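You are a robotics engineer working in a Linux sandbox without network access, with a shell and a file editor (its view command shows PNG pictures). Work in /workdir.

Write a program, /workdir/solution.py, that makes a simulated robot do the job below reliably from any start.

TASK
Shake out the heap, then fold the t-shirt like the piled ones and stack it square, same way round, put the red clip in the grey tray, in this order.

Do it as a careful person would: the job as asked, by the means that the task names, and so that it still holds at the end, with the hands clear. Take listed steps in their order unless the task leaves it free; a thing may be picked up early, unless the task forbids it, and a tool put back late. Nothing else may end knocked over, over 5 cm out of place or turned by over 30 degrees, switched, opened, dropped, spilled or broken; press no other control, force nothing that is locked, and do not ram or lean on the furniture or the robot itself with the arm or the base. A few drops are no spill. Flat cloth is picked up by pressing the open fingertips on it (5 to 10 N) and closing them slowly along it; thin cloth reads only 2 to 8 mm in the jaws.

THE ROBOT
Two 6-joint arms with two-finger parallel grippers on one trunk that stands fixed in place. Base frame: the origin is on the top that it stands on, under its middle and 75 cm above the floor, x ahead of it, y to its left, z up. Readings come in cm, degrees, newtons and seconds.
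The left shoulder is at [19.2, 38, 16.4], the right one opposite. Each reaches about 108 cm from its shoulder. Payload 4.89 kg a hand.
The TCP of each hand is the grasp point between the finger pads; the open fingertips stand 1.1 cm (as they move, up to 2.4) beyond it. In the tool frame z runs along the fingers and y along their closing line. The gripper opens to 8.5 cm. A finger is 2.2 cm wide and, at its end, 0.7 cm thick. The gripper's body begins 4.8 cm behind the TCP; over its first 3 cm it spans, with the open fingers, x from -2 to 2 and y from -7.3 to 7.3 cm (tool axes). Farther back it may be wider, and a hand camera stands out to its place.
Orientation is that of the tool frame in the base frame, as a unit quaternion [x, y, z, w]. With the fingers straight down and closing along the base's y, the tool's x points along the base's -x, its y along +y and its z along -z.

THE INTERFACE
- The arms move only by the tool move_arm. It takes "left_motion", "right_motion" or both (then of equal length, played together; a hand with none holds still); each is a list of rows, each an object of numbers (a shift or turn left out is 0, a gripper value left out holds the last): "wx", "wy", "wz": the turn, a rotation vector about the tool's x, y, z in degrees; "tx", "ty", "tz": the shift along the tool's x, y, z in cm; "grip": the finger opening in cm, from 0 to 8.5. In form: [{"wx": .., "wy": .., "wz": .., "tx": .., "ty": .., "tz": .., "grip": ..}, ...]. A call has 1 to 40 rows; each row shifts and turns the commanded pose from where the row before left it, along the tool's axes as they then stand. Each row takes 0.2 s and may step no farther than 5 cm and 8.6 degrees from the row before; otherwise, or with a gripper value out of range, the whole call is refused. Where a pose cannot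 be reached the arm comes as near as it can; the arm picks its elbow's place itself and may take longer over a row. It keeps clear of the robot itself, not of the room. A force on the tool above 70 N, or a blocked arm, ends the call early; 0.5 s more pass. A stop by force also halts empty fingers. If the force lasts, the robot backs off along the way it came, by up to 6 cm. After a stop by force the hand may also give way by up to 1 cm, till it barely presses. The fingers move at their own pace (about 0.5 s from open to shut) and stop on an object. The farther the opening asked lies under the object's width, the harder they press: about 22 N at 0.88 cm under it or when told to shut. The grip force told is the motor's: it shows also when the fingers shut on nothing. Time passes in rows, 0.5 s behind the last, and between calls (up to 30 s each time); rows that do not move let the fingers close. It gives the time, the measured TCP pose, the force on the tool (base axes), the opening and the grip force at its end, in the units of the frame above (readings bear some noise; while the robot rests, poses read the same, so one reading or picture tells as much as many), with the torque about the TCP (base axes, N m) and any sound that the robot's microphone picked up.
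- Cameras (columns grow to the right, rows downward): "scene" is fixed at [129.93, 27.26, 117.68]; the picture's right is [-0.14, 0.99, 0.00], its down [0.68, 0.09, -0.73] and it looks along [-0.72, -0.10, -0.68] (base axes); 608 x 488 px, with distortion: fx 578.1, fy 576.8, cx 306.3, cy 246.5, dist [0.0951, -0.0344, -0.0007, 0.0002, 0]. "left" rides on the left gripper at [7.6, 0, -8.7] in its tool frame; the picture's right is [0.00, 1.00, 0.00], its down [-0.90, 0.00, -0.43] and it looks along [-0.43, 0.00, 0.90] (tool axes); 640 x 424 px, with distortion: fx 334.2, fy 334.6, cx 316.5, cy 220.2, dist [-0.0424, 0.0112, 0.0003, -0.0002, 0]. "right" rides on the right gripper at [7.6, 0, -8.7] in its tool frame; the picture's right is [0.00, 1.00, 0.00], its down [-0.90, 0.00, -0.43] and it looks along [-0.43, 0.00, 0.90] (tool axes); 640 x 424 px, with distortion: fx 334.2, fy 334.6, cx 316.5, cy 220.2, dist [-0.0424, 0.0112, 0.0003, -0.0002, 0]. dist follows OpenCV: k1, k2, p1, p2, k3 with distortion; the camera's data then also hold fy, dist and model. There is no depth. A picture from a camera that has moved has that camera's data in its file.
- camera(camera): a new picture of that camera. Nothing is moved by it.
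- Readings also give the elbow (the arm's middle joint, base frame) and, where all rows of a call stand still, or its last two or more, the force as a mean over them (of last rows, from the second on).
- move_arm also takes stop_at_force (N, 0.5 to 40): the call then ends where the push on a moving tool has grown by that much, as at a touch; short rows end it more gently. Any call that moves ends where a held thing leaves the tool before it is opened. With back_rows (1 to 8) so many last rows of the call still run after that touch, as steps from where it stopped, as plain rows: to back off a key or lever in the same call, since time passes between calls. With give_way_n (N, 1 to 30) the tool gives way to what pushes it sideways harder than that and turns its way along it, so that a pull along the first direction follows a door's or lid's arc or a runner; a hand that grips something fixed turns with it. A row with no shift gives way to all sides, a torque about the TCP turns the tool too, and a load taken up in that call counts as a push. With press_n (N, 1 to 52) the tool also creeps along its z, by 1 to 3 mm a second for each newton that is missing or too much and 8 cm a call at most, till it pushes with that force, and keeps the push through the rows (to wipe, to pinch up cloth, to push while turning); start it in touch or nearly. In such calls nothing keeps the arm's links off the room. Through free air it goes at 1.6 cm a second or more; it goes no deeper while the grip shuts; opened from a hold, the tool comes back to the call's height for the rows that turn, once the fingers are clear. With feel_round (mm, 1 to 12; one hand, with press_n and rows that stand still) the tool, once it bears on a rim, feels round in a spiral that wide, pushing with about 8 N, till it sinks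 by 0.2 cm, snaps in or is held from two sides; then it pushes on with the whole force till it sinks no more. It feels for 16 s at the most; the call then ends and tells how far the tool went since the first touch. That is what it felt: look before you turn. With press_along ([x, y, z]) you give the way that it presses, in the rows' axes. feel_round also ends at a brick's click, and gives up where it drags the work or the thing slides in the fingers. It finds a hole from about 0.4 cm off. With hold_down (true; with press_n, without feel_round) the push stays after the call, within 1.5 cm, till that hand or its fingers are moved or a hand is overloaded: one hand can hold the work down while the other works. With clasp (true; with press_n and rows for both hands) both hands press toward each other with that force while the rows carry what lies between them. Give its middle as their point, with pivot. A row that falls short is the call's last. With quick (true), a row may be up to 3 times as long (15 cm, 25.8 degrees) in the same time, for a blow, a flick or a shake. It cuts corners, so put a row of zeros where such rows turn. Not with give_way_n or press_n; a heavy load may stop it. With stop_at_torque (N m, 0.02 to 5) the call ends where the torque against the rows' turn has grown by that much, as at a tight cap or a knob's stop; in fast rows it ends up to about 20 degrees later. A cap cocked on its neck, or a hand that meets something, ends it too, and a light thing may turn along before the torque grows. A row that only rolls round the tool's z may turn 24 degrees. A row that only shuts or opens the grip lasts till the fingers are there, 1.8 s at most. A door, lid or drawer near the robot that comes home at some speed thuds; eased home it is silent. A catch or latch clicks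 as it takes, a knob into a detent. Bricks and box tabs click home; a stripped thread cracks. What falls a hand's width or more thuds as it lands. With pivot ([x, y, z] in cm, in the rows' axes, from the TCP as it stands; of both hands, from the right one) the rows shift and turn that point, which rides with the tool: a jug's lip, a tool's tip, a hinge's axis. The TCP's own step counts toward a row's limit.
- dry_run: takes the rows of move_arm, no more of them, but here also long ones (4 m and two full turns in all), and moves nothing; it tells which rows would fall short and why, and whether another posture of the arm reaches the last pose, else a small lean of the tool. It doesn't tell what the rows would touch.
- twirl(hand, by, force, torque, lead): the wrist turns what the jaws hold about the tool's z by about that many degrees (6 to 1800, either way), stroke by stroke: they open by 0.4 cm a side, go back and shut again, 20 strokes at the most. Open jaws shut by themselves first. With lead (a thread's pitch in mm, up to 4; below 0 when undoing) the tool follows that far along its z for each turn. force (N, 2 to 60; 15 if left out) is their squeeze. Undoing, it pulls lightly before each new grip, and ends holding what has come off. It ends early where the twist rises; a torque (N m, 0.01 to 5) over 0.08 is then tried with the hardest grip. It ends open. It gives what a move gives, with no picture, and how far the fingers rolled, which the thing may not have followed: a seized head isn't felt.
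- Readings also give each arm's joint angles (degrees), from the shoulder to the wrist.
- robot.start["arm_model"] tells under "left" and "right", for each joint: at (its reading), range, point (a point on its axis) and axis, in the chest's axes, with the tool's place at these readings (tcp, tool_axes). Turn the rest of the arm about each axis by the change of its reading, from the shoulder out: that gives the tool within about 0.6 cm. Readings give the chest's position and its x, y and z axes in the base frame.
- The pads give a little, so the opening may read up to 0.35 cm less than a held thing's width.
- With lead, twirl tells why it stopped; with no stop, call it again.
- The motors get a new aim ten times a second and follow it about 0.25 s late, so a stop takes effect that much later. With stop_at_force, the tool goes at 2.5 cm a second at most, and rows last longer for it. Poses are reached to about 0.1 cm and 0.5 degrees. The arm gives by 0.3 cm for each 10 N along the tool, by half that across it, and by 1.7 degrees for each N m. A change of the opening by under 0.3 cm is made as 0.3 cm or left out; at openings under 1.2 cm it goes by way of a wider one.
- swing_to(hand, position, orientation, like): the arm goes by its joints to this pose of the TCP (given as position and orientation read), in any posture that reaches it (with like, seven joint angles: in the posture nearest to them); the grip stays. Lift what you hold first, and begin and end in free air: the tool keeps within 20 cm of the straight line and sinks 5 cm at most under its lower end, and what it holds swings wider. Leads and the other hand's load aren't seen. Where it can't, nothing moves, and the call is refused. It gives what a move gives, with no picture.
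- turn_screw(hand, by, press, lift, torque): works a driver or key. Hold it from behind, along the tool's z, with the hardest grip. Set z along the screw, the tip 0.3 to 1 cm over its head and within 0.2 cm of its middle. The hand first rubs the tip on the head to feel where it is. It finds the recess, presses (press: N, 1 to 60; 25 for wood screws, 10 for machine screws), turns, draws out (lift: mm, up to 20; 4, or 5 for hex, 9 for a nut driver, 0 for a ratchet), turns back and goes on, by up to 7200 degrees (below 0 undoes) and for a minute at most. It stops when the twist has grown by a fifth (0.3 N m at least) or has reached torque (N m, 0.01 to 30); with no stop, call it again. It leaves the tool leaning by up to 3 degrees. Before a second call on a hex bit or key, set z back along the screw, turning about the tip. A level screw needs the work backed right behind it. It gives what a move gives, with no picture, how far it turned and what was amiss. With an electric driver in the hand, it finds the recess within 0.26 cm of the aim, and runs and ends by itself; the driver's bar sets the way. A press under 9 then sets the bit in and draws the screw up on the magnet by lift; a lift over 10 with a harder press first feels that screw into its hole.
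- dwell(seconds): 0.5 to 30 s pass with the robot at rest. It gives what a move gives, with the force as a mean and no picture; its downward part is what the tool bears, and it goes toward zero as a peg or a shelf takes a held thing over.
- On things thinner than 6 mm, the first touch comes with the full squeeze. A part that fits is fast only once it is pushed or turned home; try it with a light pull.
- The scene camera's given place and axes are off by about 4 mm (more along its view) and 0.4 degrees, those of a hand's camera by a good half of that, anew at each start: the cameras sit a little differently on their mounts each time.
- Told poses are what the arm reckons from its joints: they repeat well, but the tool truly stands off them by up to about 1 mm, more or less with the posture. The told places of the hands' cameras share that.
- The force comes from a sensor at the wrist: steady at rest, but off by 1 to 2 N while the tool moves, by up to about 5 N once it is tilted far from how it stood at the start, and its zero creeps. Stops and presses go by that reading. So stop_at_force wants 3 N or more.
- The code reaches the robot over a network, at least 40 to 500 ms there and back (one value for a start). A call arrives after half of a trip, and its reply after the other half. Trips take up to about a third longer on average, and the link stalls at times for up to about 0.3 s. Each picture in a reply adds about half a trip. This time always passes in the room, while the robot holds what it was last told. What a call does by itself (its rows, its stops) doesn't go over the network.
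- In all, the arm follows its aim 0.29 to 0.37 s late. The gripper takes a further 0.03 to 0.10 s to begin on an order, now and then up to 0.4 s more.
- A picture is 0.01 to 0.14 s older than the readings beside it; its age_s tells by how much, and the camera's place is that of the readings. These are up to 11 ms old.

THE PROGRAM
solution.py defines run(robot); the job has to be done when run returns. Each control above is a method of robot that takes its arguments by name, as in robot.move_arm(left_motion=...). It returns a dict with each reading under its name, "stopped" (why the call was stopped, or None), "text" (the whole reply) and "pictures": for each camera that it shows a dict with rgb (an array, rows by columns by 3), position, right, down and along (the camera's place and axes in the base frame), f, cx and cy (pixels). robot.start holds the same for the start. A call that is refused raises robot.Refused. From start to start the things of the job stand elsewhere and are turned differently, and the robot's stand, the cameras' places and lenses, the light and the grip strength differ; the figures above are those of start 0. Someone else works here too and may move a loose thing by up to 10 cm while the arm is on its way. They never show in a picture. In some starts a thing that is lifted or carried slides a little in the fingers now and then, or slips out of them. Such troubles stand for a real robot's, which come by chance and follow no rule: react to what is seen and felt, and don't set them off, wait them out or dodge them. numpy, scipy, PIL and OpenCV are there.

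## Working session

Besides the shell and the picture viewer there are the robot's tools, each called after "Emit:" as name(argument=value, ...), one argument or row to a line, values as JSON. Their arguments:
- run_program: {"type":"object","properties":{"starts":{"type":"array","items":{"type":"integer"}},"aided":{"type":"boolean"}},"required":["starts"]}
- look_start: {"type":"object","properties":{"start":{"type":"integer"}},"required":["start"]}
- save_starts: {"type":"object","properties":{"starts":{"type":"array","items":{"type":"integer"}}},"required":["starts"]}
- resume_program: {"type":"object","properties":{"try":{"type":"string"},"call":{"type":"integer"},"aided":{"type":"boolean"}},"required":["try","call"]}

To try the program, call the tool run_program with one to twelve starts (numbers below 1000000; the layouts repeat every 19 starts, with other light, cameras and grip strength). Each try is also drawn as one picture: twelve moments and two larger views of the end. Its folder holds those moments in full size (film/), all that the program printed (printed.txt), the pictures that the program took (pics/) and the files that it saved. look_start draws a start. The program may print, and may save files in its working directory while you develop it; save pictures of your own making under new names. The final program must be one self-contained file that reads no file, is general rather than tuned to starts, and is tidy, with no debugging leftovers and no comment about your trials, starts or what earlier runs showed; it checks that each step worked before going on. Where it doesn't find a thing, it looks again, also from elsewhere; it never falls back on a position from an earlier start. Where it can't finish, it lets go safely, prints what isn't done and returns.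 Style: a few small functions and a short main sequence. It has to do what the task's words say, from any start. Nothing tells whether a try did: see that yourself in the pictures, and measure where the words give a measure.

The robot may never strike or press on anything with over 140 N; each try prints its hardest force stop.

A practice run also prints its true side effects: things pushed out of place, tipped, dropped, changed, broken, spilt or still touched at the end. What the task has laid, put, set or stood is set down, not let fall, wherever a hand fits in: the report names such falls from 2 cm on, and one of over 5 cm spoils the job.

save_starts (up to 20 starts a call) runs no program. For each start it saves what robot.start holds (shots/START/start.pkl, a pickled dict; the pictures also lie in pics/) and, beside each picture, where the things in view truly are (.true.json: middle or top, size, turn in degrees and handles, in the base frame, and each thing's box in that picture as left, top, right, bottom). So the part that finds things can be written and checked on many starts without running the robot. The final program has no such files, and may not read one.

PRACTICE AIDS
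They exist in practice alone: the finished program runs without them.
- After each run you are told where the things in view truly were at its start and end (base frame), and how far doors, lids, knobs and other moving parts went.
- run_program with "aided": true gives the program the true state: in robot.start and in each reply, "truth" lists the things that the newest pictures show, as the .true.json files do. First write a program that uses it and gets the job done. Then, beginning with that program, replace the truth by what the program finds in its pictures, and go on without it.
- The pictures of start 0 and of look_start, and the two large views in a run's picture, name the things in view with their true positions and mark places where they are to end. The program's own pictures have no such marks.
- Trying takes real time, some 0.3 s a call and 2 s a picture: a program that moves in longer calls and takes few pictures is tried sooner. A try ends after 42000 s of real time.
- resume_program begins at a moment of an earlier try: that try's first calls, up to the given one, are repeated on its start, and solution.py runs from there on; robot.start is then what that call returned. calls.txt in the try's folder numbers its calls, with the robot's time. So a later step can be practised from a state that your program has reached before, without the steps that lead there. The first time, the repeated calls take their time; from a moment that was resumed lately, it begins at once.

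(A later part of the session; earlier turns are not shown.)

```bash
cd /workdir/dev; cat fold.py clip.py main.py debug.py; cat t9.py sim.py finals.py seq.py mock.py ed.py
```

```text
# ---------------------------------------------------------------- folding and stacking

def turn_over(arms, holds, unroll=None):
    """Pinches an edge with both hands and carries it over in a low arc."""
    pinch(arms, holds)
    ways = {h: unit(heading(k.travel)) for h, k in holds.items()}
    arms.go(**{h: [touching(k.spot + k.travel * (1 - np.cos(np.pi * f)) / 2, 0.38 * norm(k.travel) * np.sin(np.pi * f) + k.z * f,
                            k.yaw, k.lean - k.roll * f * ways[h], 0) for f in np.linspace(0, 1, 9)[1:]] for h, k in holds.items()})
    let_go(arms, unroll, **ways)


def fold_side(arms, room, shirt, sign, half):
    """Turns one side over along the line half from the middle: one hand at the hem, one at the sleeve."""
    near = 'left' if sign > 0 else 'right'
    far = OTHER[near]

    def hold(hand, s, t, spare, z):
        spot, out = shirt.place(s, sign * t), sign * unit(shirt.angle + 90)
        yaw = -20 * sign if hand == near else shirt.angle
        lean = -np.clip(90 - 3 * norm(spot + 2 * out - BASE[hand]), 16, 46) * unit(yaw)
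        return Hold(spot, sign * unit(yaw + 90), yaw, lean, -(2 * (t - half) - spare) * out, z, 24)
    cuff = np.clip(shirt.s[sign * shirt.t > (sign * shirt.t).max() - 3.5].mean(), 29.5, 31.5)
    reach = 33.5 - sign * shirt.place(cuff, 0)[1]
    t = max(13.5, min(shirt.side(cuff, sign) - 2.3, 19.5, max(reach, 16)))
    holds = {near: hold(near, 2.2, shirt.side(3, sign) - 2, -1.4, 1.0), far: keep_off(room, lambda v: hold(far, cuff, v, 1, 1.6), t, min(t, 16))}

    def over(hand, s, t, z):
        return pose(shirt.place(s, sign * t), z, holds[hand].yaw, holds[hand].lean)
    aside = {near: over(near, 20, 14, 17), far: over(far, 39, -16, 15)}
    arms.go(**{near: [aside[near], holds[near].fingers(4, 8)], far: aside[far]})
    arms.go(**{far: [over(far, 38, 12, 10), holds[far].fingers(4, 8)]})
    turn_over(arms, holds, near)
    arms.go(**{far: [over(far, 39, 0, 10), aside[far]], near: over(near, 3, 3, 10)})
    arms.go(**{near: aside[near]})


def fold_half(arms, shirt, crease):
    """Turns the hem end over along the line crease from the hem."""
    u = unit(shirt.angle)
    s = 2.5 + max(0, NEAREST - shirt.place(2.5, -7)[0])
    holds = {h: level_hold(h, shirt.place(s, SIDE[h] * 6.1), -u, shirt.angle - 90 * SIDE[h], travel=(2 * (crease - s) - 1) * u, z=2.2, roll=45) for h in HANDS}
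    holds['right'] = holds['right']._replace(lean=holds['left'].lean + 7 * unit(shirt.angle + 90))
    arms.together(pair(shirt.place(20, 0), 18, shirt.angle, 12), {h: k.fingers(4, 8) for h, k in holds.items()})
    turn_over(arms, holds)


def fold(arms, room, shirt):
    """Returns the folded shirt's outline, from its folded edge on, and the length of its hem half."""
    half = room.pile.width / 2
    fold_side(arms, room, shirt, -1, half)
    fold_side(arms, room, shirt, 1, half)
    strip = squared(view(arms, (38, room.lane.middle[1])), room.pile, shirt.origin, shirt.angle, (3, 32), 0.8)
    sides = [strip.side(s, sign) for s in range(2, 35, 4) for sign in (1, -1)]
    say('strip', strip.origin.round(1), round(strip.angle, 1), np.round(sides, 1).tolist(), round(strip.t.min(), 1), round(strip.t.max(), 1))
    if min(sides) < half - 2.4 or abs(strip.t).max() > half + 1.8:
        raise Trouble('the sides did not fold straight')
    fold_half(arms, strip, LENGTH - room.pile.length + 0.7)
    bundle = squared(view(arms, (38, room.lane.middle[1])), room.pile, strip.place(20, 0), strip.angle, (2, 12), 1.2)
    crease = (bundle.origin - shirt.origin) @ unit(shirt.angle)
    say('bundle', bundle.origin.round(1), round(bundle.angle, 1), round(crease, 1), round(bundle.t.min(), 1), round(bundle.t.max(), 1), round(bundle.s.max(), 1), [round(bundle.start(t), 1) for t in (-6, 0, 6)])
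    if abs(LENGTH - crease - room.pile.length - 0.5) > 2 or abs(bundle.t).max() > half + 2.2:
        raise Trouble('the shirt did not fold to the size of the pile')
    return bundle, crease


def check_stacked(picture, pile):
    xy = grid((pile.middle[0] - 22, pile.middle[0] + 22), (pile.middle[1] - 22, pile.middle[1] + 22), 0.15)
    points = np.vstack([xy[blob] for blob in blobs(teal(picture.sample(xy, pile.top + 0.6)), 200)] or [xy[0]]) - pile.middle
    s, t = points @ unit(pile.angle), points @ unit(pile.angle + 90)
    beyond = np.array([-s.min(), s.max(), -t.min(), t.max()]) - np.repeat([pile.length, pile.width], 2) / 2
    say('beyond', beyond.round(1))
    if abs(beyond).max() > 2.7:
        raise Trouble('the shirt does not lie square on the pile')


def unstack(arms, room):
    """Lifts the shirt if it lies on the pile."""
    height = feel_height(arms, room.pile.middle)
    say('pile height', round(height, 2), round(room.pile.top, 2))
    if height > room.pile.top + 0.4:
        pinch(arms, {'right': level_hold('right', room.pile.middle + (0, 2), unit(-90), 0)}, height=height)
        arms.go(right=arms.at('right', (0, 0, 34)))


def stack(arms, room, bundle, crease):
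    """Hangs the bundle from its folded edge and draws it over the near edge of the pile."""
    pile = measure_pile(arms, room.pile.middle, room.pile.top)
    u, v = unit(bundle.angle), unit(bundle.angle + 90)
    holds = {h: Hold(bundle.place(bundle.start(SIDE[h] * 6.2) + 3.2, SIDE[h] * 6.2), -u, bundle.angle - 90 * SIDE[h], 12 * u - SIDE[h] * 4 * v) for h in HANDS}
    arms.together(pair(bundle.place(4, 0), 22, bundle.angle, 12), {h: k.fingers(5.5, 9) for h, k in holds.items()})
    pinch(arms, holds, 5.5)
    arms.together(*(pair(bundle.place(s, 0), z, bundle.angle, 6.2, ahead) for s, z, ahead in ((5, 8, 6), (12, 22, -10), (12, 31, -25))))
    check_held(arms)

    def at(d, up, ahead, aside):
        return pair(pile.place(d - pile.length / 2, 0.4), pile.top + up, pile.angle, 6.2, ahead, aside)
    hem, lean = crease - 4.6, np.clip(1.5 * (pile.middle[1] + 23), -10, -3)
    arms.together(at(8, 26, -42, lean), at(-2.3, 26, -48, lean), at(-2.3, hem, -48, lean))
    arms.together(at(3, hem - 0.4, -45, lean / 2), at(10, 11, -42, 0), at(16, 5, -40, 0), at(pile.length - 2.1, 1.3, -40, 0), step=3.5)
    check_held(arms)
    let_go(arms, **{h: unit(pile.angle) for h in HANDS})
    arms.go(left=PARK['left'])
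    check_stacked(view(arms, (max(pile.middle[0] + 4, 32), pile.middle[1]), 48, 'right'), pile)


# ---------------------------------------------------------------- the clip

SEARCH_VIEWS = (((40, 48), 48), ((38, 28),), ((42, 58), 56), ((38, 0),))


def hover(arms, find, box, place):
    """Goes to place(box) and looks again from there, until the thing is seen where it was aimed at."""
    for _ in range(4):
        arms.go(left=place(box))
        seen = find(arms.look('left')) or box
        moved, box = norm(seen.middle - box.middle), seen
        if moved < 0.8:
            break
    return box


def move_clip(arms, room, clip, tray):
    def outward(box):
        return heading(box.middle - BASE['left'])

    def tool_at(xy, z, yaw, grip=np.nan):
        return np.r_[touching(xy, z, yaw, -lean * unit(yaw), 3)[:6], grip]

    def across(box, z, grip=4.2):
        yaws = sorted((box.angle + k for k in (-180, 0, 180)), key=lambda a: abs(a - outward(box) + 20))[:2]
        return next((q for q in (tool_at(box.middle, z, a, grip) for a in yaws) if elbow_room('left', q) >= 0), tool_at(box.middle, z, yaws[0], grip))
    lean = np.clip(75 - 3 * norm(tray.middle - BASE['left']), 20, 40)
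    clip = hover(arms, clip_in, clip, lambda box: across(box, 9))
    arms.go(left=[across(clip, 9), across(clip, 4.2)])
    arms.go(left=across(clip, 0.9), options={'stop_at_force': 6})
    low = arms.aim['left'][2] < across(clip, 1.6)[2]
    arms.go(left=[arms.at('left', (0, 0, 0.02 * i), clip.width - 1 if low else 4.2) for i in range(3)])
    arms.go(left=arms.at('left', (0, 0, 9)))
    say('clip', clip, low, arms.width('left'), arms.last['left_grasp_force'])
    if not low or arms.width('left') < clip.width - 0.8:
        raise Trouble('the clip was not gripped')
    tray = hover(arms, lambda p: tray_in(p, room.edge), tray, lambda box: tool_at(box.middle + 8 * unit(outward(box)), 13, outward(box)))
    arms.go(left=[tool_at(tray.middle, z, outward(tray)) for z in (7, 3.5)])
    arms.go(left=tool_at(tray.middle, 0, outward(tray)), options={'stop_at_force': 3})
    arms.go(left=[arms.at('left', (0, 0, up), arms.width('left') + 1.2) for up in (0.05, 0.1, 0.15, 4, 12)])


def stow_clip(arms, room):
    def both(picture):
        clip, tray = clip_in(picture), tray_in(picture, room.edge)
        return (clip, tray) if clip and tray else None
    for attempt in range(5):
        clip, tray = search(arms, both, 'the clip or the tray', *SEARCH_VIEWS)
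        say('clip and tray', clip, tray)
        if tray.distance(clip.middle) < -2.5:
            return
        try:
            if attempt < 4:
                move_clip(arms, room, clip, tray)
        except Trouble as trouble:
            say('trouble', trouble)
            put_down(arms, room)
    raise Trouble('the clip did not stay in the tray')


# ---------------------------------------------------------------- the job

def put_down(arms, room):
    """Lowers whatever is held onto the free part of the table, opens and clears the hands."""
    hands = [h for h in HANDS if 0.08 < arms.width(h) and arms.last[h + '_grasp_force'] > 3 and arms.aim[h][2] > 5]
    with suppress(Trouble):
        arms.go(**{h: arms.at(h, (0, 0, max(0, 14 - arms.aim[h][2]))) for h in hands or HANDS})
        if hands:
            half = np.clip(arms.apart() / 2, 7, 14) if len(hands) == 2 else 0
            spot = np.array([room.edge - 18, room.middle])
            arms.go(**{h: [pair(spot, z, 0, half)[h] for z in (np.clip(arms.aim[h][2], 14, 40), 4)] if h in hands else PARK[h] for h in HANDS})
            arms.go(**{h: arms.at(h, (0, 0, -3.5)) for h in hands}, options={'stop_at_force': 4})
    with suppress(Trouble):
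        arms.go(**{h: [arms.at(h, (0, 0, up), 5) for up in (0.3, 0.6, 0.9, max(1, 16 - arms.aim[h][2]))] for h in HANDS})
    for by in ((0, 0, 0), (8, 0, 0), (0, 0, 10), (8, 0, -5)):
        for hand in sorted(HANDS, key=lambda h: -arms.aim[h][0]):
            with suppress(Trouble):
                if norm(arms.aim[hand][:3] - PARK[hand][:3]) > 1:
                    arms.go(**{hand: [arms.at(hand, by), PARK[hand]]})


def do_shirt(arms, room):
    for attempt in range(ATTEMPTS):
        try:
            if attempt:
                room = survey_again(arms, room)
                unstack(arms, room)
                put_down(arms, room)
            return stack(arms, room, *fold(arms, room, spread_out(arms, room)))
        except Trouble as trouble:
            print('Starting on the shirt again:', trouble)
            say('TROUBLE', trouble)
            put_down(arms, room)
    raise Trouble('the shirt is not folded and stacked')


def run(robot):
    arms = Arms(Logged(robot))
    try:
        room = survey(arms)
    except Trouble as trouble:
        return print('Nothing is done:', trouble)
    for job in (do_shirt, stow_clip):
        try:
            job(arms, room)
        except Trouble as trouble:
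            print('Not done:', trouble)
    put_down(arms, room)

import time
def say(*a):
    with open('log.txt', 'a') as f: print(*a, file=f)

class Logged:
    def __init__(s, r): s.r, s.start, s.n = r, r.start, 0
    def __getattr__(s, name):
        def call(**kw):
            t = time.time(); L = getattr(s.r, name)(**kw); s.n += 1
            if name == 'dry_run': return L
            if name == 'camera':
                T = [th for th in L.get('truth', []) if th.get('name') == 'teal t-shirt' and 'own_corners' in th]
                say(f"[{s.n}] look {kw['camera']}", *[str([np.round(th['own_corners']).astype(int).tolist(), th['lies_open']]).replace(' ', '') for th in T])
                return L
            hs = [h for h in HANDS if h + '_motion' in kw]
            bad = [l for l in L['text'].split('\n') if 'out of reach' in l]
            say(f"[{s.n}] t={L['time']:.0f}", *[f"{h[0].upper()}{','.join(f'{v:.1f}' for v in L[h+'_position'])} F{L[h+'_wrist_force'][2]:.0f} w{L[h+'_width']:.2f}" for h in hs], (L['stopped'] or '')[:90], *[b[:10] + b[55:] for b in bad])
            return L
        return call

def dry(a, **qs):
    m = {}
    for h, q in qs.items():
        path = subdivide({h: [a.aim[h]] + (list(q) if np.ndim(q) == 2 else [q])}, 15, 40)[h]
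        m[h + '_motion'] = [row(tool(p), tool(r), r[6]) for p, r in zip(path, path[1:])]
    n = max(map(len, m.values())); m = {k: v + [{'tx': 0.0}] * (n - len(v)) for k, v in m.items()}
    t = a.robot.dry_run(**m)['text']
    return 'ok' if 'every row is in reach' in t else f'n={n} ' + t[t.find('row'):][:90].replace('\n', ' ')
exec(open('sim.py').read())
import re
piles=set()
for f in glob.glob('../runs/03[3-9]_start*/log.txt'):
    r=[l for l in open(f) if l.startswith('room')]
    if r: v=list(map(float,re.findall(r'-?\d+\.?\d*',r[0]))); piles.add(tuple(round(a) for a in v[1:4]))
for x,y,ang in sorted(piles,key=lambda p:p[1]):
    pile=Box(np.array([x,y*1.]),ang,21.8,17.8,4.6); out=[]
    for ahead,aside in ((-48,-4),):
        g=min(coll.check(True,**pair(pile.place(-2.3-10.9,0.4),pile.top+up,pile.angle,6.2,ahead,aside)) for up in (26,17))
        out.append(f'{g[0]:.0f}'+('' if g[0]>2.5 else g[1].split()[0]))
    print(x,y,ang,*out)
"""offline: run motion code against a fake robot, report the smallest gaps of each call"""
import sys; sys.path.insert(0,'/workdir/dev')
import coll
exec(open('/workdir/dev/off.py').read())
use('find.py','survey.py','grip.py','spread.py','fold.py','clip.py','main.py')
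class Fake(Arms):
    def __init__(s, **aim): s.aim=dict(aim); s.gaps=[]; s.w={h:0.3 for h in HANDS}; s.last={'stopped':None}
    def width(s,h): return s.w[h]
    def force(s,h): return np.zeros(3)
    def play(s, paths, **o):
        n=len(next(iter(paths.values()))); worst=(99,'')
        for i in range(1,n):
            for h in paths: s.aim[h]=paths[h][i]
            g=coll.check(False, **s.aim)
            if g[0]<worst[0]: worst=(g[0],f'row {i}/{n-1} '+g[1].split('  ')[0]+f" L{s.aim['left'][:6].round().astype(int).tolist()} R{s.aim['right'][:6].round().astype(int).tolist()}".replace(', ',','))
        s.gaps.append(worst)
class Shape(Outline):
    def __init__(s, origin, angle, cuff=31, reach=23):
        s.origin,s.angle=np.array(origin,float),angle
        st=grid((0,43.2),(-26,26),0.2).reshape(-1,2); S,T=st.T
        m=(abs(T)<15.8)|((abs(T)<reach)&(abs(S-cuff)<3.5)); s.s,s.t=S[m],T[m]; s.area=m.sum()*.04
def report(a, below=3):
    for i,g in enumerate(a.gaps):
        if g[0]<below: print('   ',i,*g)
"""finals.py RUNPREFIX: the last right-hand picture of each start, squared to the pile -> view/a.png"""
exec(open('/workdir/dev/sim.py').read())
import re
ims=[]
for d in sorted(glob.glob(f'/workdir/runs/{sys.argv[1]}_start*'), key=lambda d:int(d.split('start')[-1])):
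    f=sorted(glob.glob(d+'/pics/*right.png'))[-1]; p=load(f)
    xy=grid((10,50),(p.eye[1]-22,p.eye[1]+22),0.15); b=blobs(teal(p.sample(xy,5.5)),3000)
    if not b: continue
    box=box_round(xy[b[0]]); st=grid((-14,14),(-13,13),0.11)
    im=p.sample(box.place(st[...,:1],st[...,1:]),5.5)[...,::-1].astype(float); im=np.clip(im*150/np.median(im[60:-60,60:-60,1]),0,255).astype(np.uint8).copy()
    cv2.putText(im,d.split('start')[-1]+f' {box.length:.1f}x{box.width:.1f} fill {b[0].sum()*.0225/box.length/box.width:.2f}',(3,12),0,0.42,(0,0,160),1); ims.append(im)
while len(ims)%6: ims.append(ims[0]*0)
cv2.imwrite('/workdir/view/a.png',np.vstack([np.hstack(ims[i:i+6]) for i in range(0,len(ims),6)]))
"""seq.py RUN...: one line per run: what the hands held at each lay (true corners), and what came of it"""
import sys, re, json
for run in sys.argv[1:]:
    out = []; T = None
    for l in open(f'/workdir/runs/{run}/log.txt'):
        m = re.match(r'\[(\d+)\] look left (\[\[\[.*)', l)
        if m: n = m[1]; T = json.loads(m[2])[0]
        if l.startswith('hem'):
            far = ''.join(k for k, c in zip('HHSS', T) if c[0] > 39.5); out.append(f"{n}:{far}{int(l.split()[-1]) // 10}")
        if l.startswith('flat'): out.append(f'{n}:flat')
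        if l.startswith('face'): out.append(('FRONT' if 'True' in l else 'BACK') + ('' if T is None or ('True' in l) == (T[0][1] > T[1][1]) else '(WRONG)'))
        if l.startswith(('TROUBLE', 'trouble')): out.append('!' + l[8:24].strip() + '!')
        if l.startswith(('strip', 'bundle')): out.append(l.split()[0])
        if l.startswith('beyond'): out.append(l.strip())
        if l.startswith('tip'): out.append('t' + l.split()[-1][:2])
    print(run[9:], *out)
"""mock.py RUN: runs solution.py against a pose-tracking mock that replays RUN's pictures"""
import sys, os, glob, json, pickle, runpy, numpy as np, cv2
from scipy.spatial.transform import Rotation as Rot
run = sys.argv[1]; os.makedirs('/tmp/mock', exist_ok=True); os.chdir('/tmp/mock'); open('log.txt', 'w')
class Robot:
    class Refused(Exception): pass
    def __init__(s):
        s.start = pickle.load(open('/workdir/shots/0/start.pkl', 'rb')); s.L = {k: v for k, v in s.start.items() if k != 'pictures'}
        s.pics = {c: sorted(glob.glob(f'/workdir/runs/{run}/pics/*{c}.png'))[c != 'scene':] for c in ('left', 'right', 'scene')}
    def move_arm(s, stop_at_force=None, quick=False, **m):
        L = s.L = dict(s.L, stopped=None, text=''); assert len({len(v) for v in m.values()}) == 1
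        for k, rows in m.items():
            h = k.split('_')[0]; p, R = np.array(L[h + '_position'], float), Rot.from_quat(L[h + '_orientation']); assert 1 <= len(rows) <= 40
            for r in rows:
                t, w = np.array([r.get('t' + a, 0) for a in 'xyz']), np.array([r.get('w' + a, 0) for a in 'xyz']); f = 3 if quick else 1
                assert np.linalg.norm(t) <= 5 * f and np.linalg.norm(w) <= 8.6 * f, (t, w)
                if stop_at_force and p[2] < 7.5 and h == 'right': L['stopped'] = 'force'; break
                p = p + R.apply(t); R = R * Rot.from_rotvec(w, degrees=True)
                if 'grip' in r: assert 0 <= r['grip'] <= 8.5; L[h + '_width'] = max(r['grip'], 0.3); L[h + '_grasp_force'] = 20 * (r['grip'] < 0.2)
            L[h + '_position'], L[h + '_orientation'] = p.tolist(), R.as_quat().tolist()
        L['time'] += 0.2 * len(rows) + 0.5
        return L
    def camera(s, camera):
        f = s.pics[camera].pop(0) if len(s.pics[camera]) > 1 else s.pics[camera][0]
        p = json.load(open(f[:-4] + '.json')); p['rgb'] = cv2.imread(f)[..., ::-1].copy()
        return dict(s.L, pictures={camera: p})
runpy.run_path('/workdir/solution.py')['run'](Robot())
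def sub(f, a, b):
    s = open(f).read(); assert s.count(a) == 1, (f, a, s.count(a)); open(f, 'w').write(s.replace(a, b))
def between(f, a, b, new):
    s = open(f).read(); i = s.index(a); j = s.index(b, i) if b else len(s); open(f, 'w').write(s[:i] + new + s[j:])
```

```bash
cd /workdir; ls runs/040_start73 | head; cat runs/040_start73/printed.txt | head; ls runs/040_start73/pics | tail -5; f=$(ls runs/040_start73/pics/*.true.json 2>/dev/null | tail -1); echo $f; [ -n "$f" ] && cat $f | head -c 2500; python3 dev/seq.py $(cd runs; ls -d 040_*)
```

```text
calls.txt
film
film.png
log.txt
pics
printed.txt
solution.py
148_left.png
155_left.json
155_left.png
161_left.json
161_left.png

62 t23 t46 41:HS81 54:SS82 66:flat BACK strip bundle beyond [ 1.2 -0.2 -0.   2.4]
67 t24 t41 43:HS83 56:SS86 68:flat BACK strip bundle !an arm fell shor! t31 t34 t36 t37 t38 180:HH54 !the hem did not! t26 t40 226:H63 239:HS50 !the hem did not! t29 t37 t36 t34 t43 314:HH52 !the hem did not!
69 t23 t44 41:HS72 54:SS85 66:flat BACK strip bundle beyond [ 0.7 -0.1 -0.1  1.5]
72 t28 t43 41:HS78 54:SS76 68:flat BACK strip bundle beyond [-0.4  0.4  0.9  1.3]
73 t24 t42 43:HS88 56:SS87 70:flat BACK strip bundle beyond [0.4 0.1 1.3 2. ]
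74 t28 t43 43:HS80 56:SS80 70:flat BACK strip bundle beyond [-0.   0.8 -0.   0.9]
75 t25 t41 43:HHSS47 !the hem did not! t36 t32 t30 t37 t40 119:HS94 132:SS84 144:flat 157:SS79 169:flat BACK strip bundle beyond [ 0.8 -0.2  0.9  1. ]
78 t25 t43 43:HS89 56:SS90 68:flat BACK strip bundle beyond [-0.3  0.2  0.7  0.1]
80 t22 t46 41:52 !the hem did not! t20 t44 99:61 112:63 !the hem did not! t40 t35 t44 164:71 177:66 189:flat FRONT 202:HS100 217:flat BACK strip bundle beyond [ 1.6 -0.2  1.7  2.4]
83 t28 t43 41:HS74 54:SS85 68:flat BACK strip bundle beyond [-0.3  0.4  0.6  0.3]
89 t24 t42 43:HS73 56:SS88 68:flat BACK strip bundle beyond [1.4 0.1 1.4 2.1]
90 t22 t36 t45 50:HS71 63:SS84 75:flat BACK strip bundle beyond [0.7 0.  0.7 1.3]
```

```bash
cd /workdir; cat dev/coll.py dev/kin.py; grep -h -E "^(strip|bundle|flat|beyond)" runs/040_start73/log.txt runs/040_start62/log.txt runs/040_start80/log.txt runs/040_start89/log.txt runs/040_start74/log.txt
```

```text
import sys; sys.path.insert(0, '/workdir/dev')
from core import *
M = np.diag([1., -1, 1])
def links(hand, q):
    p, R = tool(q); A = R.as_matrix()
    if hand == 'left': p = M @ p; A = M @ A @ M
    z = A[:, 2]; w2 = p - 24.2 * z; base = np.array([6, -42, 16.4]); d = w2 - base; r = np.hypot(*d[:2])
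    if r < 13.3: return None
    q1 = np.arctan2(d[1], d[0]) - np.arcsin(13.3 / r)
    u = np.array([np.cos(q1), np.sin(q1), 0]); n = np.array([-u[1], u[0], 0]); up = np.array([0, 0, 1.])
    a5 = np.cross(z, n); a5 /= np.linalg.norm(a5); w1 = w2 - 10 * a5 - 13.3 * n
    f, h = (w1 - base) @ u, (w1 - base)[2]; D = np.hypot(f, h)
    if D > 81.3 or D < 11.8: return None
    el = np.arctan2(h, f) + np.arccos((42.5**2 + D * D - 39.2**2) / (85 * D))
    e = base + 42.5 * (np.cos(el) * u + np.sin(el) * up); x, y = A[:, 0], A[:, 1]
    x0 = -a5; q6 = np.degrees(np.arctan2(np.cross(x0, x) @ z, x0 @ x))
    L = dict(base=(base - 10 * up, base + 2 * up, 6.5), shoulder=(base, base + 14 * n, 6.2), upper=(base + 13.8 * n, e + 13.8 * n, 5.2), elbow=(e + 14 * n, e, 6.0), fore=(e + 0.7 * n, w1 + 0.7 * n, 4.0),
             w1=(w1, w1 + 13.3 * n, 4.0), w2=(w1 + 13.3 * n - 2 * a5, w2, 4.0), w3=(w2 - 2 * z, p - 10 * z, 4.0), bar=(p - 6 * z - 5 * y, p - 6 * z + 5 * y, 2.3), fing=(p - 5 * z, p + 1 * z, 1.5), cam=(p - 10 * z + 4 * x, p - 9.5 * z + 8 * x, 2.5))
    if hand == 'left': L = {k: (M @ a, M @ b, r) for k, (a, b, r) in L.items()}
    return L, round(q6), round(D), round(np.degrees(q1))
T = np.linspace(0, 1, 15)[:, None]
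def gap(a, b):
    P = a[0] + T * (a[1] - a[0]); d = b[1] - b[0]; t = np.clip((P - b[0]) @ d / (d @ d), 0, 1)
    return np.linalg.norm(P - b[0] - t[:, None] * d, axis=1).min() - a[2] - b[2]
POLE = dict(pole=(np.zeros(3), np.array([0, 0, 150.]), 2.0), foot=(np.array([0, 0, 0.]), np.array([0, 0, 2.]), 5.0))
def check(auto=True, **qs):
    out = []; Ls = {}; info = []
    for h, q in qs.items():
        if auto: q = leaned(h, q, lean_needed(h, q))
        r = links(h, q)
        if r is None: return -99, h + ' unreachable'
        L = Ls[h] = r[0]; info.append(f'{h[0]}: q1={r[3]} q6={r[1]} D={r[2]} room={elbow_room(h, q):.0f}')
        out += [(gap(L[a], b), f'{h[0]}.{a}-{k}') for a in L if a != 'base' for k, b in POLE.items()]
        out += [(gap(L[a], L[b]), f'{h[0]}.{a}-{b}') for a in ('w2', 'w3', 'bar', 'fing', 'cam') for b in ('base', 'shoulder', 'upper')]
        out += [(gap(L[a], L['fore']), f'{h[0]}.{a}-fore') for a in ('bar', 'cam', 'fing')]
    if len(Ls) == 2: out += [(gap(a, b), f'l.{i}-r.{j}') for i, a in Ls['left'].items() for j, b in Ls['right'].items()]
    g, w = min(out); return round(g, 1), w + '  ' + ' '.join(info)
def tcp(p, yaw, lean=(0, 0)):
    q = pose(p, p[2], yaw, lean); q[:3] += rotation(q).apply([0, 0, TIP]); return q
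if __name__ == '__main__':
    print('limit', check(False, left=tcp((17.1, 20, 12.3), -180, (-26, 0)), right=tcp((39.3, 20.2, 13.3), 0, (0, 5))))
    print('limit', check(False, left=tcp((17.1, 20, 12.3), -180, (-26, 0)), right=tcp((39.3, 20.2, 13.3), 0)))
    for p, yaw, l, d, res in (((11, 24), 0, 28, 180, '2.4'), ((14, 24), 0, 22, 180, '1.1'), ((14, 28), 0, 28, 180, '3.1'), ((11, 28), -45, 26, 135, '0.4'), ((11, 24), -45, 20, 135, 'ok'), ((14, 31), -45, 26, 135, 'ok'), ((11, 28), -180, 36, 180, 'j6'), ((11, 28), 135, 26, 135, 'ok')):
        print(res, check(False, left=touching(p, 0.1, yaw, l * unit(d), 4)))
    for p, yaw, res in (((10, 0), 0, '1.0'), ((10, 5), 0, 'ok'), ((10, -4), 0, 'ok'), ((13, 0), 0, 'ok')): print(res, check(False, right=touching(p, 0.1, yaw, (0, 0), 4)))
    for c, yaw, res in (((49, 8, 2.6), 0, 'ok'), ((28, 8, 20), 0, 'ok'), ((18, -30, 7), 0, 'no'), ((44, -30, 28), 0, 'ok'), ((19, -33, 7), 20, 'no'), ((38, -24, 28), 20, 'ok'), ((17, -9, 7), -30, 'ok'), ((38, -22, 28), -30, 'ok')):
        print(res, c, check(False, **{h: tcp(np.array(c) + np.r_[SIDE[h] * 7.3 * unit(90 + yaw), 0], yaw - 90 * SIDE[h]) for h in HANDS}))
import numpy as np
from scipy.spatial.transform import Rotation as Rot
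M = np.diag([1., -1, 1])
def ik(hand, p, R):
    """returns joints (q1,q2,q3,q4,q5,q6 as read) and landmark points, for the posture family of the start"""
    p = np.array(p, float); A = R.as_matrix()
    if hand == 'left': p = M @ p; A = M @ A @ M
    z = A[:, 2]; w2 = p - 24.2 * z; base = np.array([6, -42, 16.4])
    d = w2 - base; r = np.hypot(*d[:2])
    if r < 13.3: return None
    q1 = np.arctan2(d[1], d[0]) - np.arcsin(13.3 / r)
    u = np.array([np.cos(q1), np.sin(q1), 0]); n = np.array([-u[1], u[0], 0]); up = np.array([0, 0, 1.])
    q5 = np.arccos(np.clip(z @ n, -1, 1))
    a5 = np.cross(z, n); a5 /= np.linalg.norm(a5)   # from wrist 1 toward wrist 2
    w1 = w2 - 10 * a5 - 13.3 * n
    f, h = (w1 - base) @ u, (w1 - base)[2]; D = np.hypot(f, h)
    if D > 81.6 or D < 11.8: return None
    el = np.arctan2(h, f) + np.arccos((42.5**2 + D * D - 39.2**2) / (85 * D))
    q2 = np.pi / 2 - el; q3 = np.pi - np.arccos((42.5**2 + 39.2**2 - D * D) / (2 * 42.5 * 39.2))
    e = base + 42.5 * (np.cos(el) * u + np.sin(el) * up)
    pitch5 = np.arctan2(-a5[2], a5 @ u)
    q4 = q2 + q3 - pitch5
    x0 = -a5; q6 = np.arctan2(np.cross(x0, A[:, 0]) @ z, x0 @ A[:, 0])
    back = min((e + s * n)[0] for s in (-4, 18)) - 6.2 * abs(u[0])
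    pts = dict(elbow=e, w1=w1, w2=w2)
    if hand == 'left': pts = {k: M @ v for k, v in pts.items()}
    return np.degrees([q1, q2, q3, q4, q5, q6]).round(0), round(back, 1), {k: v.round(0) for k, v in pts.items()}
flat [11.6  9.3] -0.9 -0.3 0.3 [-0.4 -0.   0.2 -0.2 -0.6] reach -19.2 23.4 41.8 1347
strip [11.   9.5] -1.6 [7.4, 8.0, 7.6, 7.6, 7.8, 7.2, 7.8, 8.0, 8.0, 8.0, 8.0, 8.0, 8.0, 8.0, 8.2, 8.2, 8.2, 8.4] -8.4 8.2
bundle [33.6  8.9] -1.6 22.0 -8.4 8.2 21.4 [np.float64(-0.2), np.float64(-0.0), np.float64(0.4)]
beyond [0.4 0.1 1.3 2. ]
flat [11.   9.4] -0.9 0.1 0.5 [ 0.2  0.2 -0.  -0.4 -0.4] reach -19.8 21.2 43.4 1392
strip [10.4 10.3] -2.4 [7.0, 7.8, 7.4, 7.6, 7.8, 7.6, 8.2, 8.2, 8.2, 8.4, 8.4, 8.6, 8.6, 8.6, 8.6, 8.6, 8.8, 8.8] -8.8 8.8
bundle [31.8  9.1] -1.0 20.8 -9.0 8.8 21.4 [np.float64(-0.0), np.float64(-0.0), np.float64(0.4)]
beyond [ 1.2 -0.2 -0.   2.4]
flat [11.8  9.9] 1.8 -0.9 -0.3 [-0.8 -0.2 -0.  -0.   0.4] reach -20.0 17.2 36.2 1125
flat [10.2 11.1] -2.5 -0.3 -0.1 [ 0.2 -0.  -0.  -0.  -0.2] reach -18.0 20.0 37.2 1182
strip [10.4 11. ] -2.5 [8.2, 8.0, 8.4, 8.6, 8.6, 8.6, 8.8, 8.6, 8.8, 8.8, 8.8, 8.8, 8.8, 8.8, 9.0, 9.2, 9.6, 9.8] -9.8 9.6
bundle [32.8  9.8] -2.5 22.6 -10.2 10.0 17.8 [np.float64(0.2), np.float64(-0.2), np.float64(-0.0)]
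beyond [ 1.6 -0.2  1.7  2.4]
flat [12.6 13. ] 5.5 -0.5 -0.3 [ 0.2 -0.  -0.  -0.  -0.2] reach -23.2 22.0 40.8 1303
strip [12.4 13.4] 6.0 [8.4, 8.0, 8.6, 8.0, 8.4, 8.2, 7.6, 8.6, 8.2, 8.6, 8.6, 8.8, 8.8, 8.8, 9.0, 8.6, 9.2, 8.6] -9.4 9.4
bundle [33.1 15.2] 5.6 20.6 -9.6 9.8 20.0 [np.float64(-0.0), np.float64(-0.0), np.float64(0.8)]
beyond [1.4 0.1 1.4 2.1]
flat [11.  13.7] -1.4 -0.5 0.1 [ 0.6  0.4 -0.  -0.2 -0.2] reach -20.2 21.4 42.8 1349
strip [10.4 14.2] -1.4 [7.4, 7.4, 7.6, 7.4, 7.6, 7.0, 7.6, 7.6, 7.8, 7.8, 7.8, 8.0, 8.0, 8.0, 8.0, 8.0, 8.2, 8.2] -8.2 8.2
bundle [32.4 13.8] -1.4 21.4 -8.4 8.2 20.6 [np.float64(0.2), np.float64(-0.2), np.float64(0.2)]
beyond [-0.   0.8 -0.   0.9]
```

```bash
cd /workdir/dev; python3 finals.py 040; python3 -c "
import cv2; im=cv2.imread('/workdir/view/a.png'); print(im.shape)"
```

```text
(510, 1422, 3)
```

View /workdir/view/a.png

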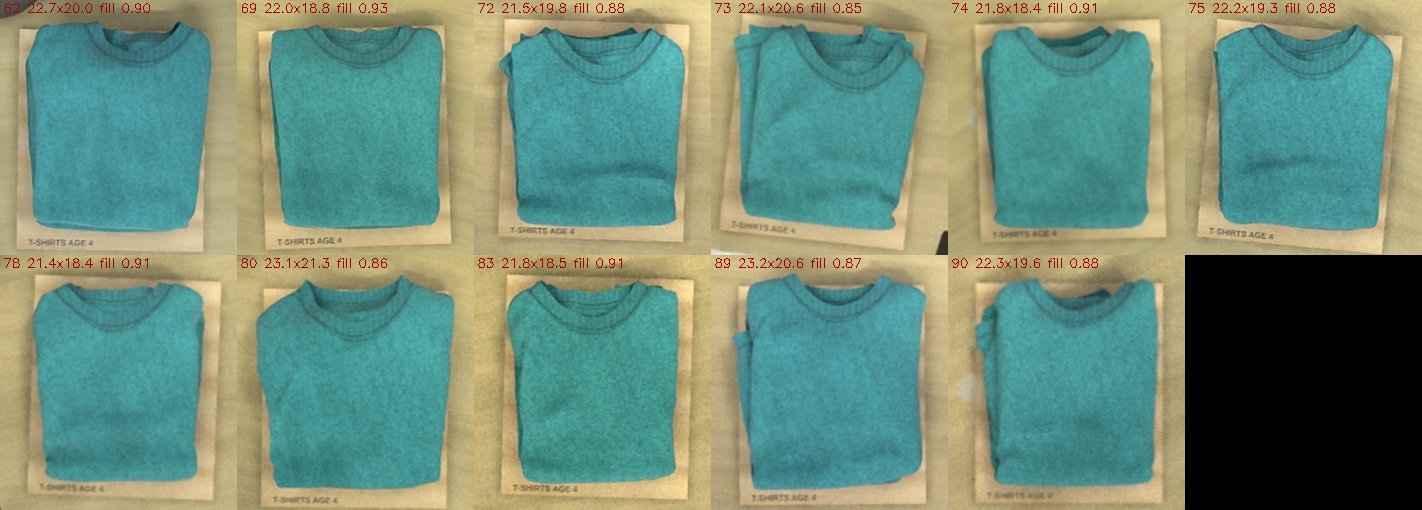

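```bash
cd /workdir; grep -E "^room" runs/040_start73/log.txt; awk '/^strip/{f=1} f{print} /^beyond/{exit}' runs/040_start73/log.txt | cut -c1-220; sed -n '108,128p' runs/040_start73/calls.txt | cut -c1-100; cat dev/b2.py dev/crop.py dev/pic.py
```

```text
room 50.6 [ 33.5 -28.4] [ 2.4 21.6 17.6  4.7] (array([11.,  9.]), 0) 9.0
strip [11.   9.5] -1.6 [7.4, 8.0, 7.6, 7.6, 7.8, 7.2, 7.8, 8.0, 8.0, 8.0, 8.0, 8.0, 8.0, 8.0, 8.2, 8.2, 8.2, 8.4] -8.4 8.2
[94] t=207 L11.7,15.3,10.4 F0 w3.99 R11.2,2.8,10.6 F0 w4.03 
[95] t=208 L11.7,15.5,7.4 F0 w3.99 R11.3,2.8,7.6 F1 w4.03 
[96] t=210 L11.8,15.4,2.7 F7 w4.03 R11.3,2.8,2.9 F7 w4.09 
[97] t=212 L13.8,15.3,2.9 F7 w0.43 R13.3,2.7,3.0 F7 w0.36 
[98] t=216 L54.0,14.2,4.5 F2 w0.40 R53.5,1.6,4.6 F2 w0.33 
[99] t=218 L57.0,14.1,12.5 F1 w3.00 R56.5,1.6,12.7 F2 w3.00 
[100] t=222 L41.1,9.1,50.8 F1 w8.51 R38.0,-22.0,24.4 F-0 w3.00 
[101] look left [[[52,8,-2],[54,11,-3],[43,7,3],[47,6,1]],0.25]
bundle [33.6  8.9] -1.6 22.0 -8.4 8.2 21.4 [np.float64(-0.2), np.float64(-0.0), np.float64(0.4)]
[102] t=225 L38.0,26.1,27.5 F-0 w8.51 R40.6,-28.3,36.8 F0 w8.48 
[103] look right [[[52,8,-2],[54,11,-3],[43,7,3],[47,6,1]],0.25]
pile ends 0.061 0.023
[104] t=230 L34.2,15.4,11.7 F0 w5.51 R33.0,2.6,11.7 F-0 w5.48 
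[105] t=231 L34.2,15.5,7.8 F0 w5.51 R33.1,2.6,7.7 F-0 w5.48 
[106] t=233 L34.2,15.5,2.8 F1 w5.51 R33.1,2.6,2.8 F0 w5.51 
[107] t=235 L36.9,15.4,2.9 F12 w0.76 R35.8,2.6,3.0 F12 w0.73 
[108] t=238 L46.8,15.0,33.2 F0 w0.69 R46.4,2.2,33.2 F0 w0.69 
[109] t=241 L21.9,-21.7,23.4 F3 w0.69 R22.4,-34.4,23.6 F1 w0.69 
[110] t=244 L43.4,-21.0,7.7 F4 w0.73 R44.0,-33.7,7.8 F3 w0.69 
[111] t=246 L46.4,-20.9,15.7 F1 w3.00 R47.0,-33.6,15.8 F1 w3.00 
[112] t=249 L38.0,26.1,27.5 F0 w3.00 
[113] t=254 L38.0,26.1,27.5 F0 w3.00 R40.5,-28.2,36.8 F0 w8.51 
[114] look right [[[24,-34,6],[22,-24,6],[33,-30,6],[29,-31,6]],0.28]
beyond [0.4 0.1 1.3 2. ]
108 237.7 s move_arm
109 241.3 s move_arm
110 244.2 s move_arm
111 246.0 s move_arm
112 249.1 s move_arm
113 253.9 s move_arm
114 254.1 s camera
115 256.8 s move_arm
116 257.0 s camera
117 259.8 s move_arm
118 260.0 s camera
119 261.5 s move_arm
120 263.6 s move_arm
121 265.2 s move_arm
122 266.4 s move_arm
123 268.2 s move_arm
124 268.4 s camera
125 270.8 s move_arm
126 272.5 s move_arm
127 274.9 s move_arm
128 279.3 s move_arm
def run(robot):
    arms = Arms(Logged(robot))
    room = plan(Room(50.2, Box(np.array([29.9, -20.0]), 2, 21.8, 17.8, 4.6), []))
    bundle = Shape((32.5, 14.2), -0.9)
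    crease = 21.2
    pile = measure_pile(arms, room.pile.middle, room.pile.top)
    u, v = unit(bundle.angle), unit(bundle.angle + 90)
    holds = {h: Hold(bundle.place(3.2, SIDE[h] * 6.2), -u, bundle.angle - 90 * SIDE[h], 12 * u - SIDE[h] * 4 * v) for h in HANDS}
    arms.together(pair(bundle.place(4, 0), 22, bundle.angle, 12), {h: k.fingers(5.5, 9) for h, k in holds.items()})
    pinch(arms, holds, 5.5)
    arms.together(*(pair(bundle.place(s, 0), z, bundle.angle, 6.2, ahead) for s, z, ahead in ((5, 8, 6), (12, 22, -10), (12, 31, -25))))
    arms.look('scene')
    def at(d, up, ahead, aside):
        return pair(pile.place(d - pile.length / 2, 0.4), pile.top + up, pile.angle, 6.2, ahead, aside)
    hem = crease - 4.6
    arms.together(at(8, 26, -40, 0), at(-2.3, 26, -48, 0)); arms.look('scene')
    arms.together(at(-2.3, hem, -48, 0)); arms.look('scene')
    arms.together(at(3, hem - 0.4, -45, 0), at(10, 11, -42, 0), at(16, 5, -40, 0), at(pile.length - 2.1, 1.3, -40, 0), step=3.5); arms.look('scene')
    let_go(arms, **{h: unit(pile.angle) for h in HANDS})
    arms.go(left=PARK['left'])
    check_stacked(view(arms, (max(pile.middle[0] + 4, 32), pile.middle[1]), 48, 'right'), pile)
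def Shape(o, a): return Box(np.array(o), a, 0, 0)
import sys, json, os, cv2, numpy as np
sys.path.insert(0,'/workdir/dev'); from orth import load
# crop.py cols width x0 x1 y0 y1 z1 files : crops of scene pictures round a box -> view/b.png
cols, w = int(sys.argv[1]), int(sys.argv[2]); x0, x1, y0, y1, z1 = map(float, sys.argv[3:8]); ims = []
for f in sys.argv[8:]:
    c = load(f); uv = c.project([(x, y, z) for x in (x0, x1) for y in (y0, y1) for z in (0, z1)])
    a = np.maximum(uv.min(0), 0).astype(int); b = uv.max(0).astype(int)
    im = c.rgb[a[1]:b[1], a[0]:b[0], ::-1].astype(float); im = np.clip(im * 200 / np.percentile(im[..., 1], 90), 0, 255).astype(np.uint8)
    im = cv2.resize(im, (w, int(w * im.shape[0] / im.shape[1])), interpolation=cv2.INTER_CUBIC)
    cv2.putText(im, f.split('/')[1].split('_')[-1] + ' ' + os.path.basename(f)[:3], (3, 14), 0, 0.45, (0, 255, 255), 1); ims.append(im)
h = max(i.shape[0] for i in ims); ims = [cv2.copyMakeBorder(i, 0, h - i.shape[0], 0, 0, 0) for i in ims]
while len(ims) % cols: ims.append(ims[0] * 0)
cv2.imwrite('/workdir/view/b.png', np.vstack([np.hstack(ims[i:i + cols]) for i in range(0, len(ims), cols)]))
"""pic.py RUN_PREFIX start:call ...: file names of the pictures taken at those calls (log.txt's [n])"""
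import sys, glob, re
for a in sys.argv[2:]:
    s, calls = a.split(':'); d = f'runs/{sys.argv[1]}_start{s}'
    looks = [int(m[1]) for l in open(d + '/log.txt') if (m := re.match(r'\[(\d+)\] look', l))]
    fs = sorted(glob.glob(d + '/pics/*.png'))[-len(looks):]
    for c in calls.split(','): print(fs[looks.index(int(c))])
```

```bash
cd /workdir; for d in runs/03[6-9]_start* runs/040_start*; do b=$(grep -h "^beyond" $d/log.txt | tail -1); [ -n "$b" ] && echo "${d:5} $(grep -h '^room' $d/log.txt | cut -c6-45) $(grep -h '^bundle' $d/log.txt | tail -1 | cut -c8-44) $b"; done; cat dev/t7.py dev/off.py
```

```text
038_start57 50.4 [ 31.3 -25. ] [-1.7 21.5 17.4  4.7] [33.   8.6] -0.9 21.8 -8.4 8.4 21.6 [ beyond [0.1 0.  0.3 1.9]
038_start58 50.0 [ 32.3 -26.6] [-6.1 21.8 17.7  4.6] [32.2 10.3] 2.0 21.4 -8.8 8.8 20.6 [n beyond [ 0.8  0.2 -0.1  1. ]
038_start60 50.4 [ 26.5 -19.3] [ 7.4 21.9 17.7  4.7] [32.2 12.3] 1.7 21.4 -9.0 9.0 20.6 [n beyond [1.  0.5 0.8 1.2]
038_start61 45.6 [ 26.8 -20.6] [13.5 22.  17.8  4.6] [32.8 11.4] -2.3 21.8 -9.2 8.8 17.2 [ beyond [-0.1  0.6  0.8  2.4]
038_start65 50.6 [ 28.5 -18.3] [-18.2  21.8  17.7    [33.  12.6] 2.9 22.0 -9.6 8.6 21.0 [n beyond [0.3 0.1 1.6 1.2]
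038_start66 50.4 [ 30.2 -26.9] [14.3 21.9 17.7  4.6] [32.4 10.8] 4.7 21.2 -8.8 8.8 20.6 [n beyond [-0.6  0.6  2.1  0.4]
038_start68 50.2 [ 29.9 -20.2] [ 2.1 21.9 17.7  4.5] [32.5 14.2] -0.9 21.2 -9.0 8.8 21.0 [ beyond [0.3 0.1 1.7 1.3]
039_start68   beyond [ 1.  -0.1  1.8  0.6]
040_start62 50.2 [ 28.6 -29.2] [-3.3 22.1 17.9  4.4] [31.8  9.1] -1.0 20.8 -9.0 8.8 21.4 [ beyond [ 1.2 -0.2 -0.   2.4]
040_start69 50.0 [ 30.7 -27.4] [18.6 21.9 17.7  4.5] [31.4  9.7] -2.7 21.0 -8.4 8.4 21.6 [ beyond [ 0.7 -0.1 -0.1  1.5]
040_start72 50.4 [ 30.4 -30.3] [ 2.3 21.6 17.6  4.7] [33.2  9.2] -1.3 22.0 -8.6 8.6 21.2 [ beyond [-0.4  0.4  0.9  1.3]
040_start73 50.6 [ 33.5 -28.4] [ 2.4 21.6 17.6  4.7] [33.6  8.9] -1.6 22.0 -8.4 8.2 21.4 [ beyond [0.4 0.1 1.3 2. ]
040_start74 50.4 [ 29.6 -17.1] [-28.4  21.6  17.6    [32.4 13.8] -1.4 21.4 -8.4 8.2 20.6 [ beyond [-0.   0.8 -0.   0.9]
040_start75 50.2 [ 30.8 -29.8] [16.5 21.9 17.7  4.6] [32.8  9. ] -0.6 21.4 -8.8 8.2 20.6 [ beyond [ 0.8 -0.2  0.9  1. ]
040_start78 50.6 [ 28.4 -23. ] [-11.3  21.8  17.7    [33.2  9.5] 1.7 22.0 -9.0 8.2 20.4 [n beyond [-0.3  0.2  0.7  0.1]
040_start80 45.2 [ 26.6 -21. ] [13.7 21.7 17.5  4.7] [32.8  9.8] -2.5 22.6 -10.2 10.0 17.8 beyond [ 1.6 -0.2  1.7  2.4]
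040_start83 50.4 [ 30.3 -18.4] [-9.3 21.9 17.8  4.5] [32.6 13.6] 5.4 21.2 -9.4 8.2 21.4 [n beyond [-0.3  0.4  0.6  0.3]
040_start89 50.0 [ 32.9 -18.6] [ 6.8 21.7 17.5  4.6] [33.1 15.2] 5.6 20.6 -9.6 9.8 20.0 [n beyond [1.4 0.1 1.4 2.1]
040_start90 50.6 [ 28.2 -14.9] [-25.6  21.8  17.7    [32.4 13.6] 2.0 21.2 -8.8 9.0 20.8 [n beyond [0.7 0.  0.7 1.3]
exec(open('sim.py').read())
def show(name,a):
    print(name,[(float(g[0]),)+tuple(g[1].split()[1:]) for g in a.gaps if g[0]<4]); a.gaps=[]
import re
for run,n in (('035_start41',0),('035_start45',-1),('035_start52',-1),('033_start17',-1),('035_start39',-1),('035_start42',-1)):
    L=open(f'../runs/{run}/log.txt').read().split('\n')
    v=[list(map(float,re.findall(r'-?\d+\.?\d*',l))) for l in L if l.startswith('face False')]; v=v[1] if n==0 else v[-1]
    room=plan(Room(50,Box(np.array([28,-25.]),0,21.9,17.8,4.6),[])); a=Fake(**PARK)
    fold_side(a,room,Shape(v[:2],v[2],31,20),-1,8.8); print(v); show(run,a)
import json, glob, sys, time
notes=[]
def say(*a): notes.append(' '.join(map(str,a)))
def use(*parts):
    for p in ('core.py',)+parts: exec(open('/workdir/dev/'+p).read(), globals())
def load(f):
    p=json.load(open(f[:-4]+'.json')); p['rgb']=cv2.imread(f)[...,::-1].copy(); return Picture(p)
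def pics(run, cam): return sorted(glob.glob(f'/workdir/runs/{run}/pics/*{cam}.png'))
```

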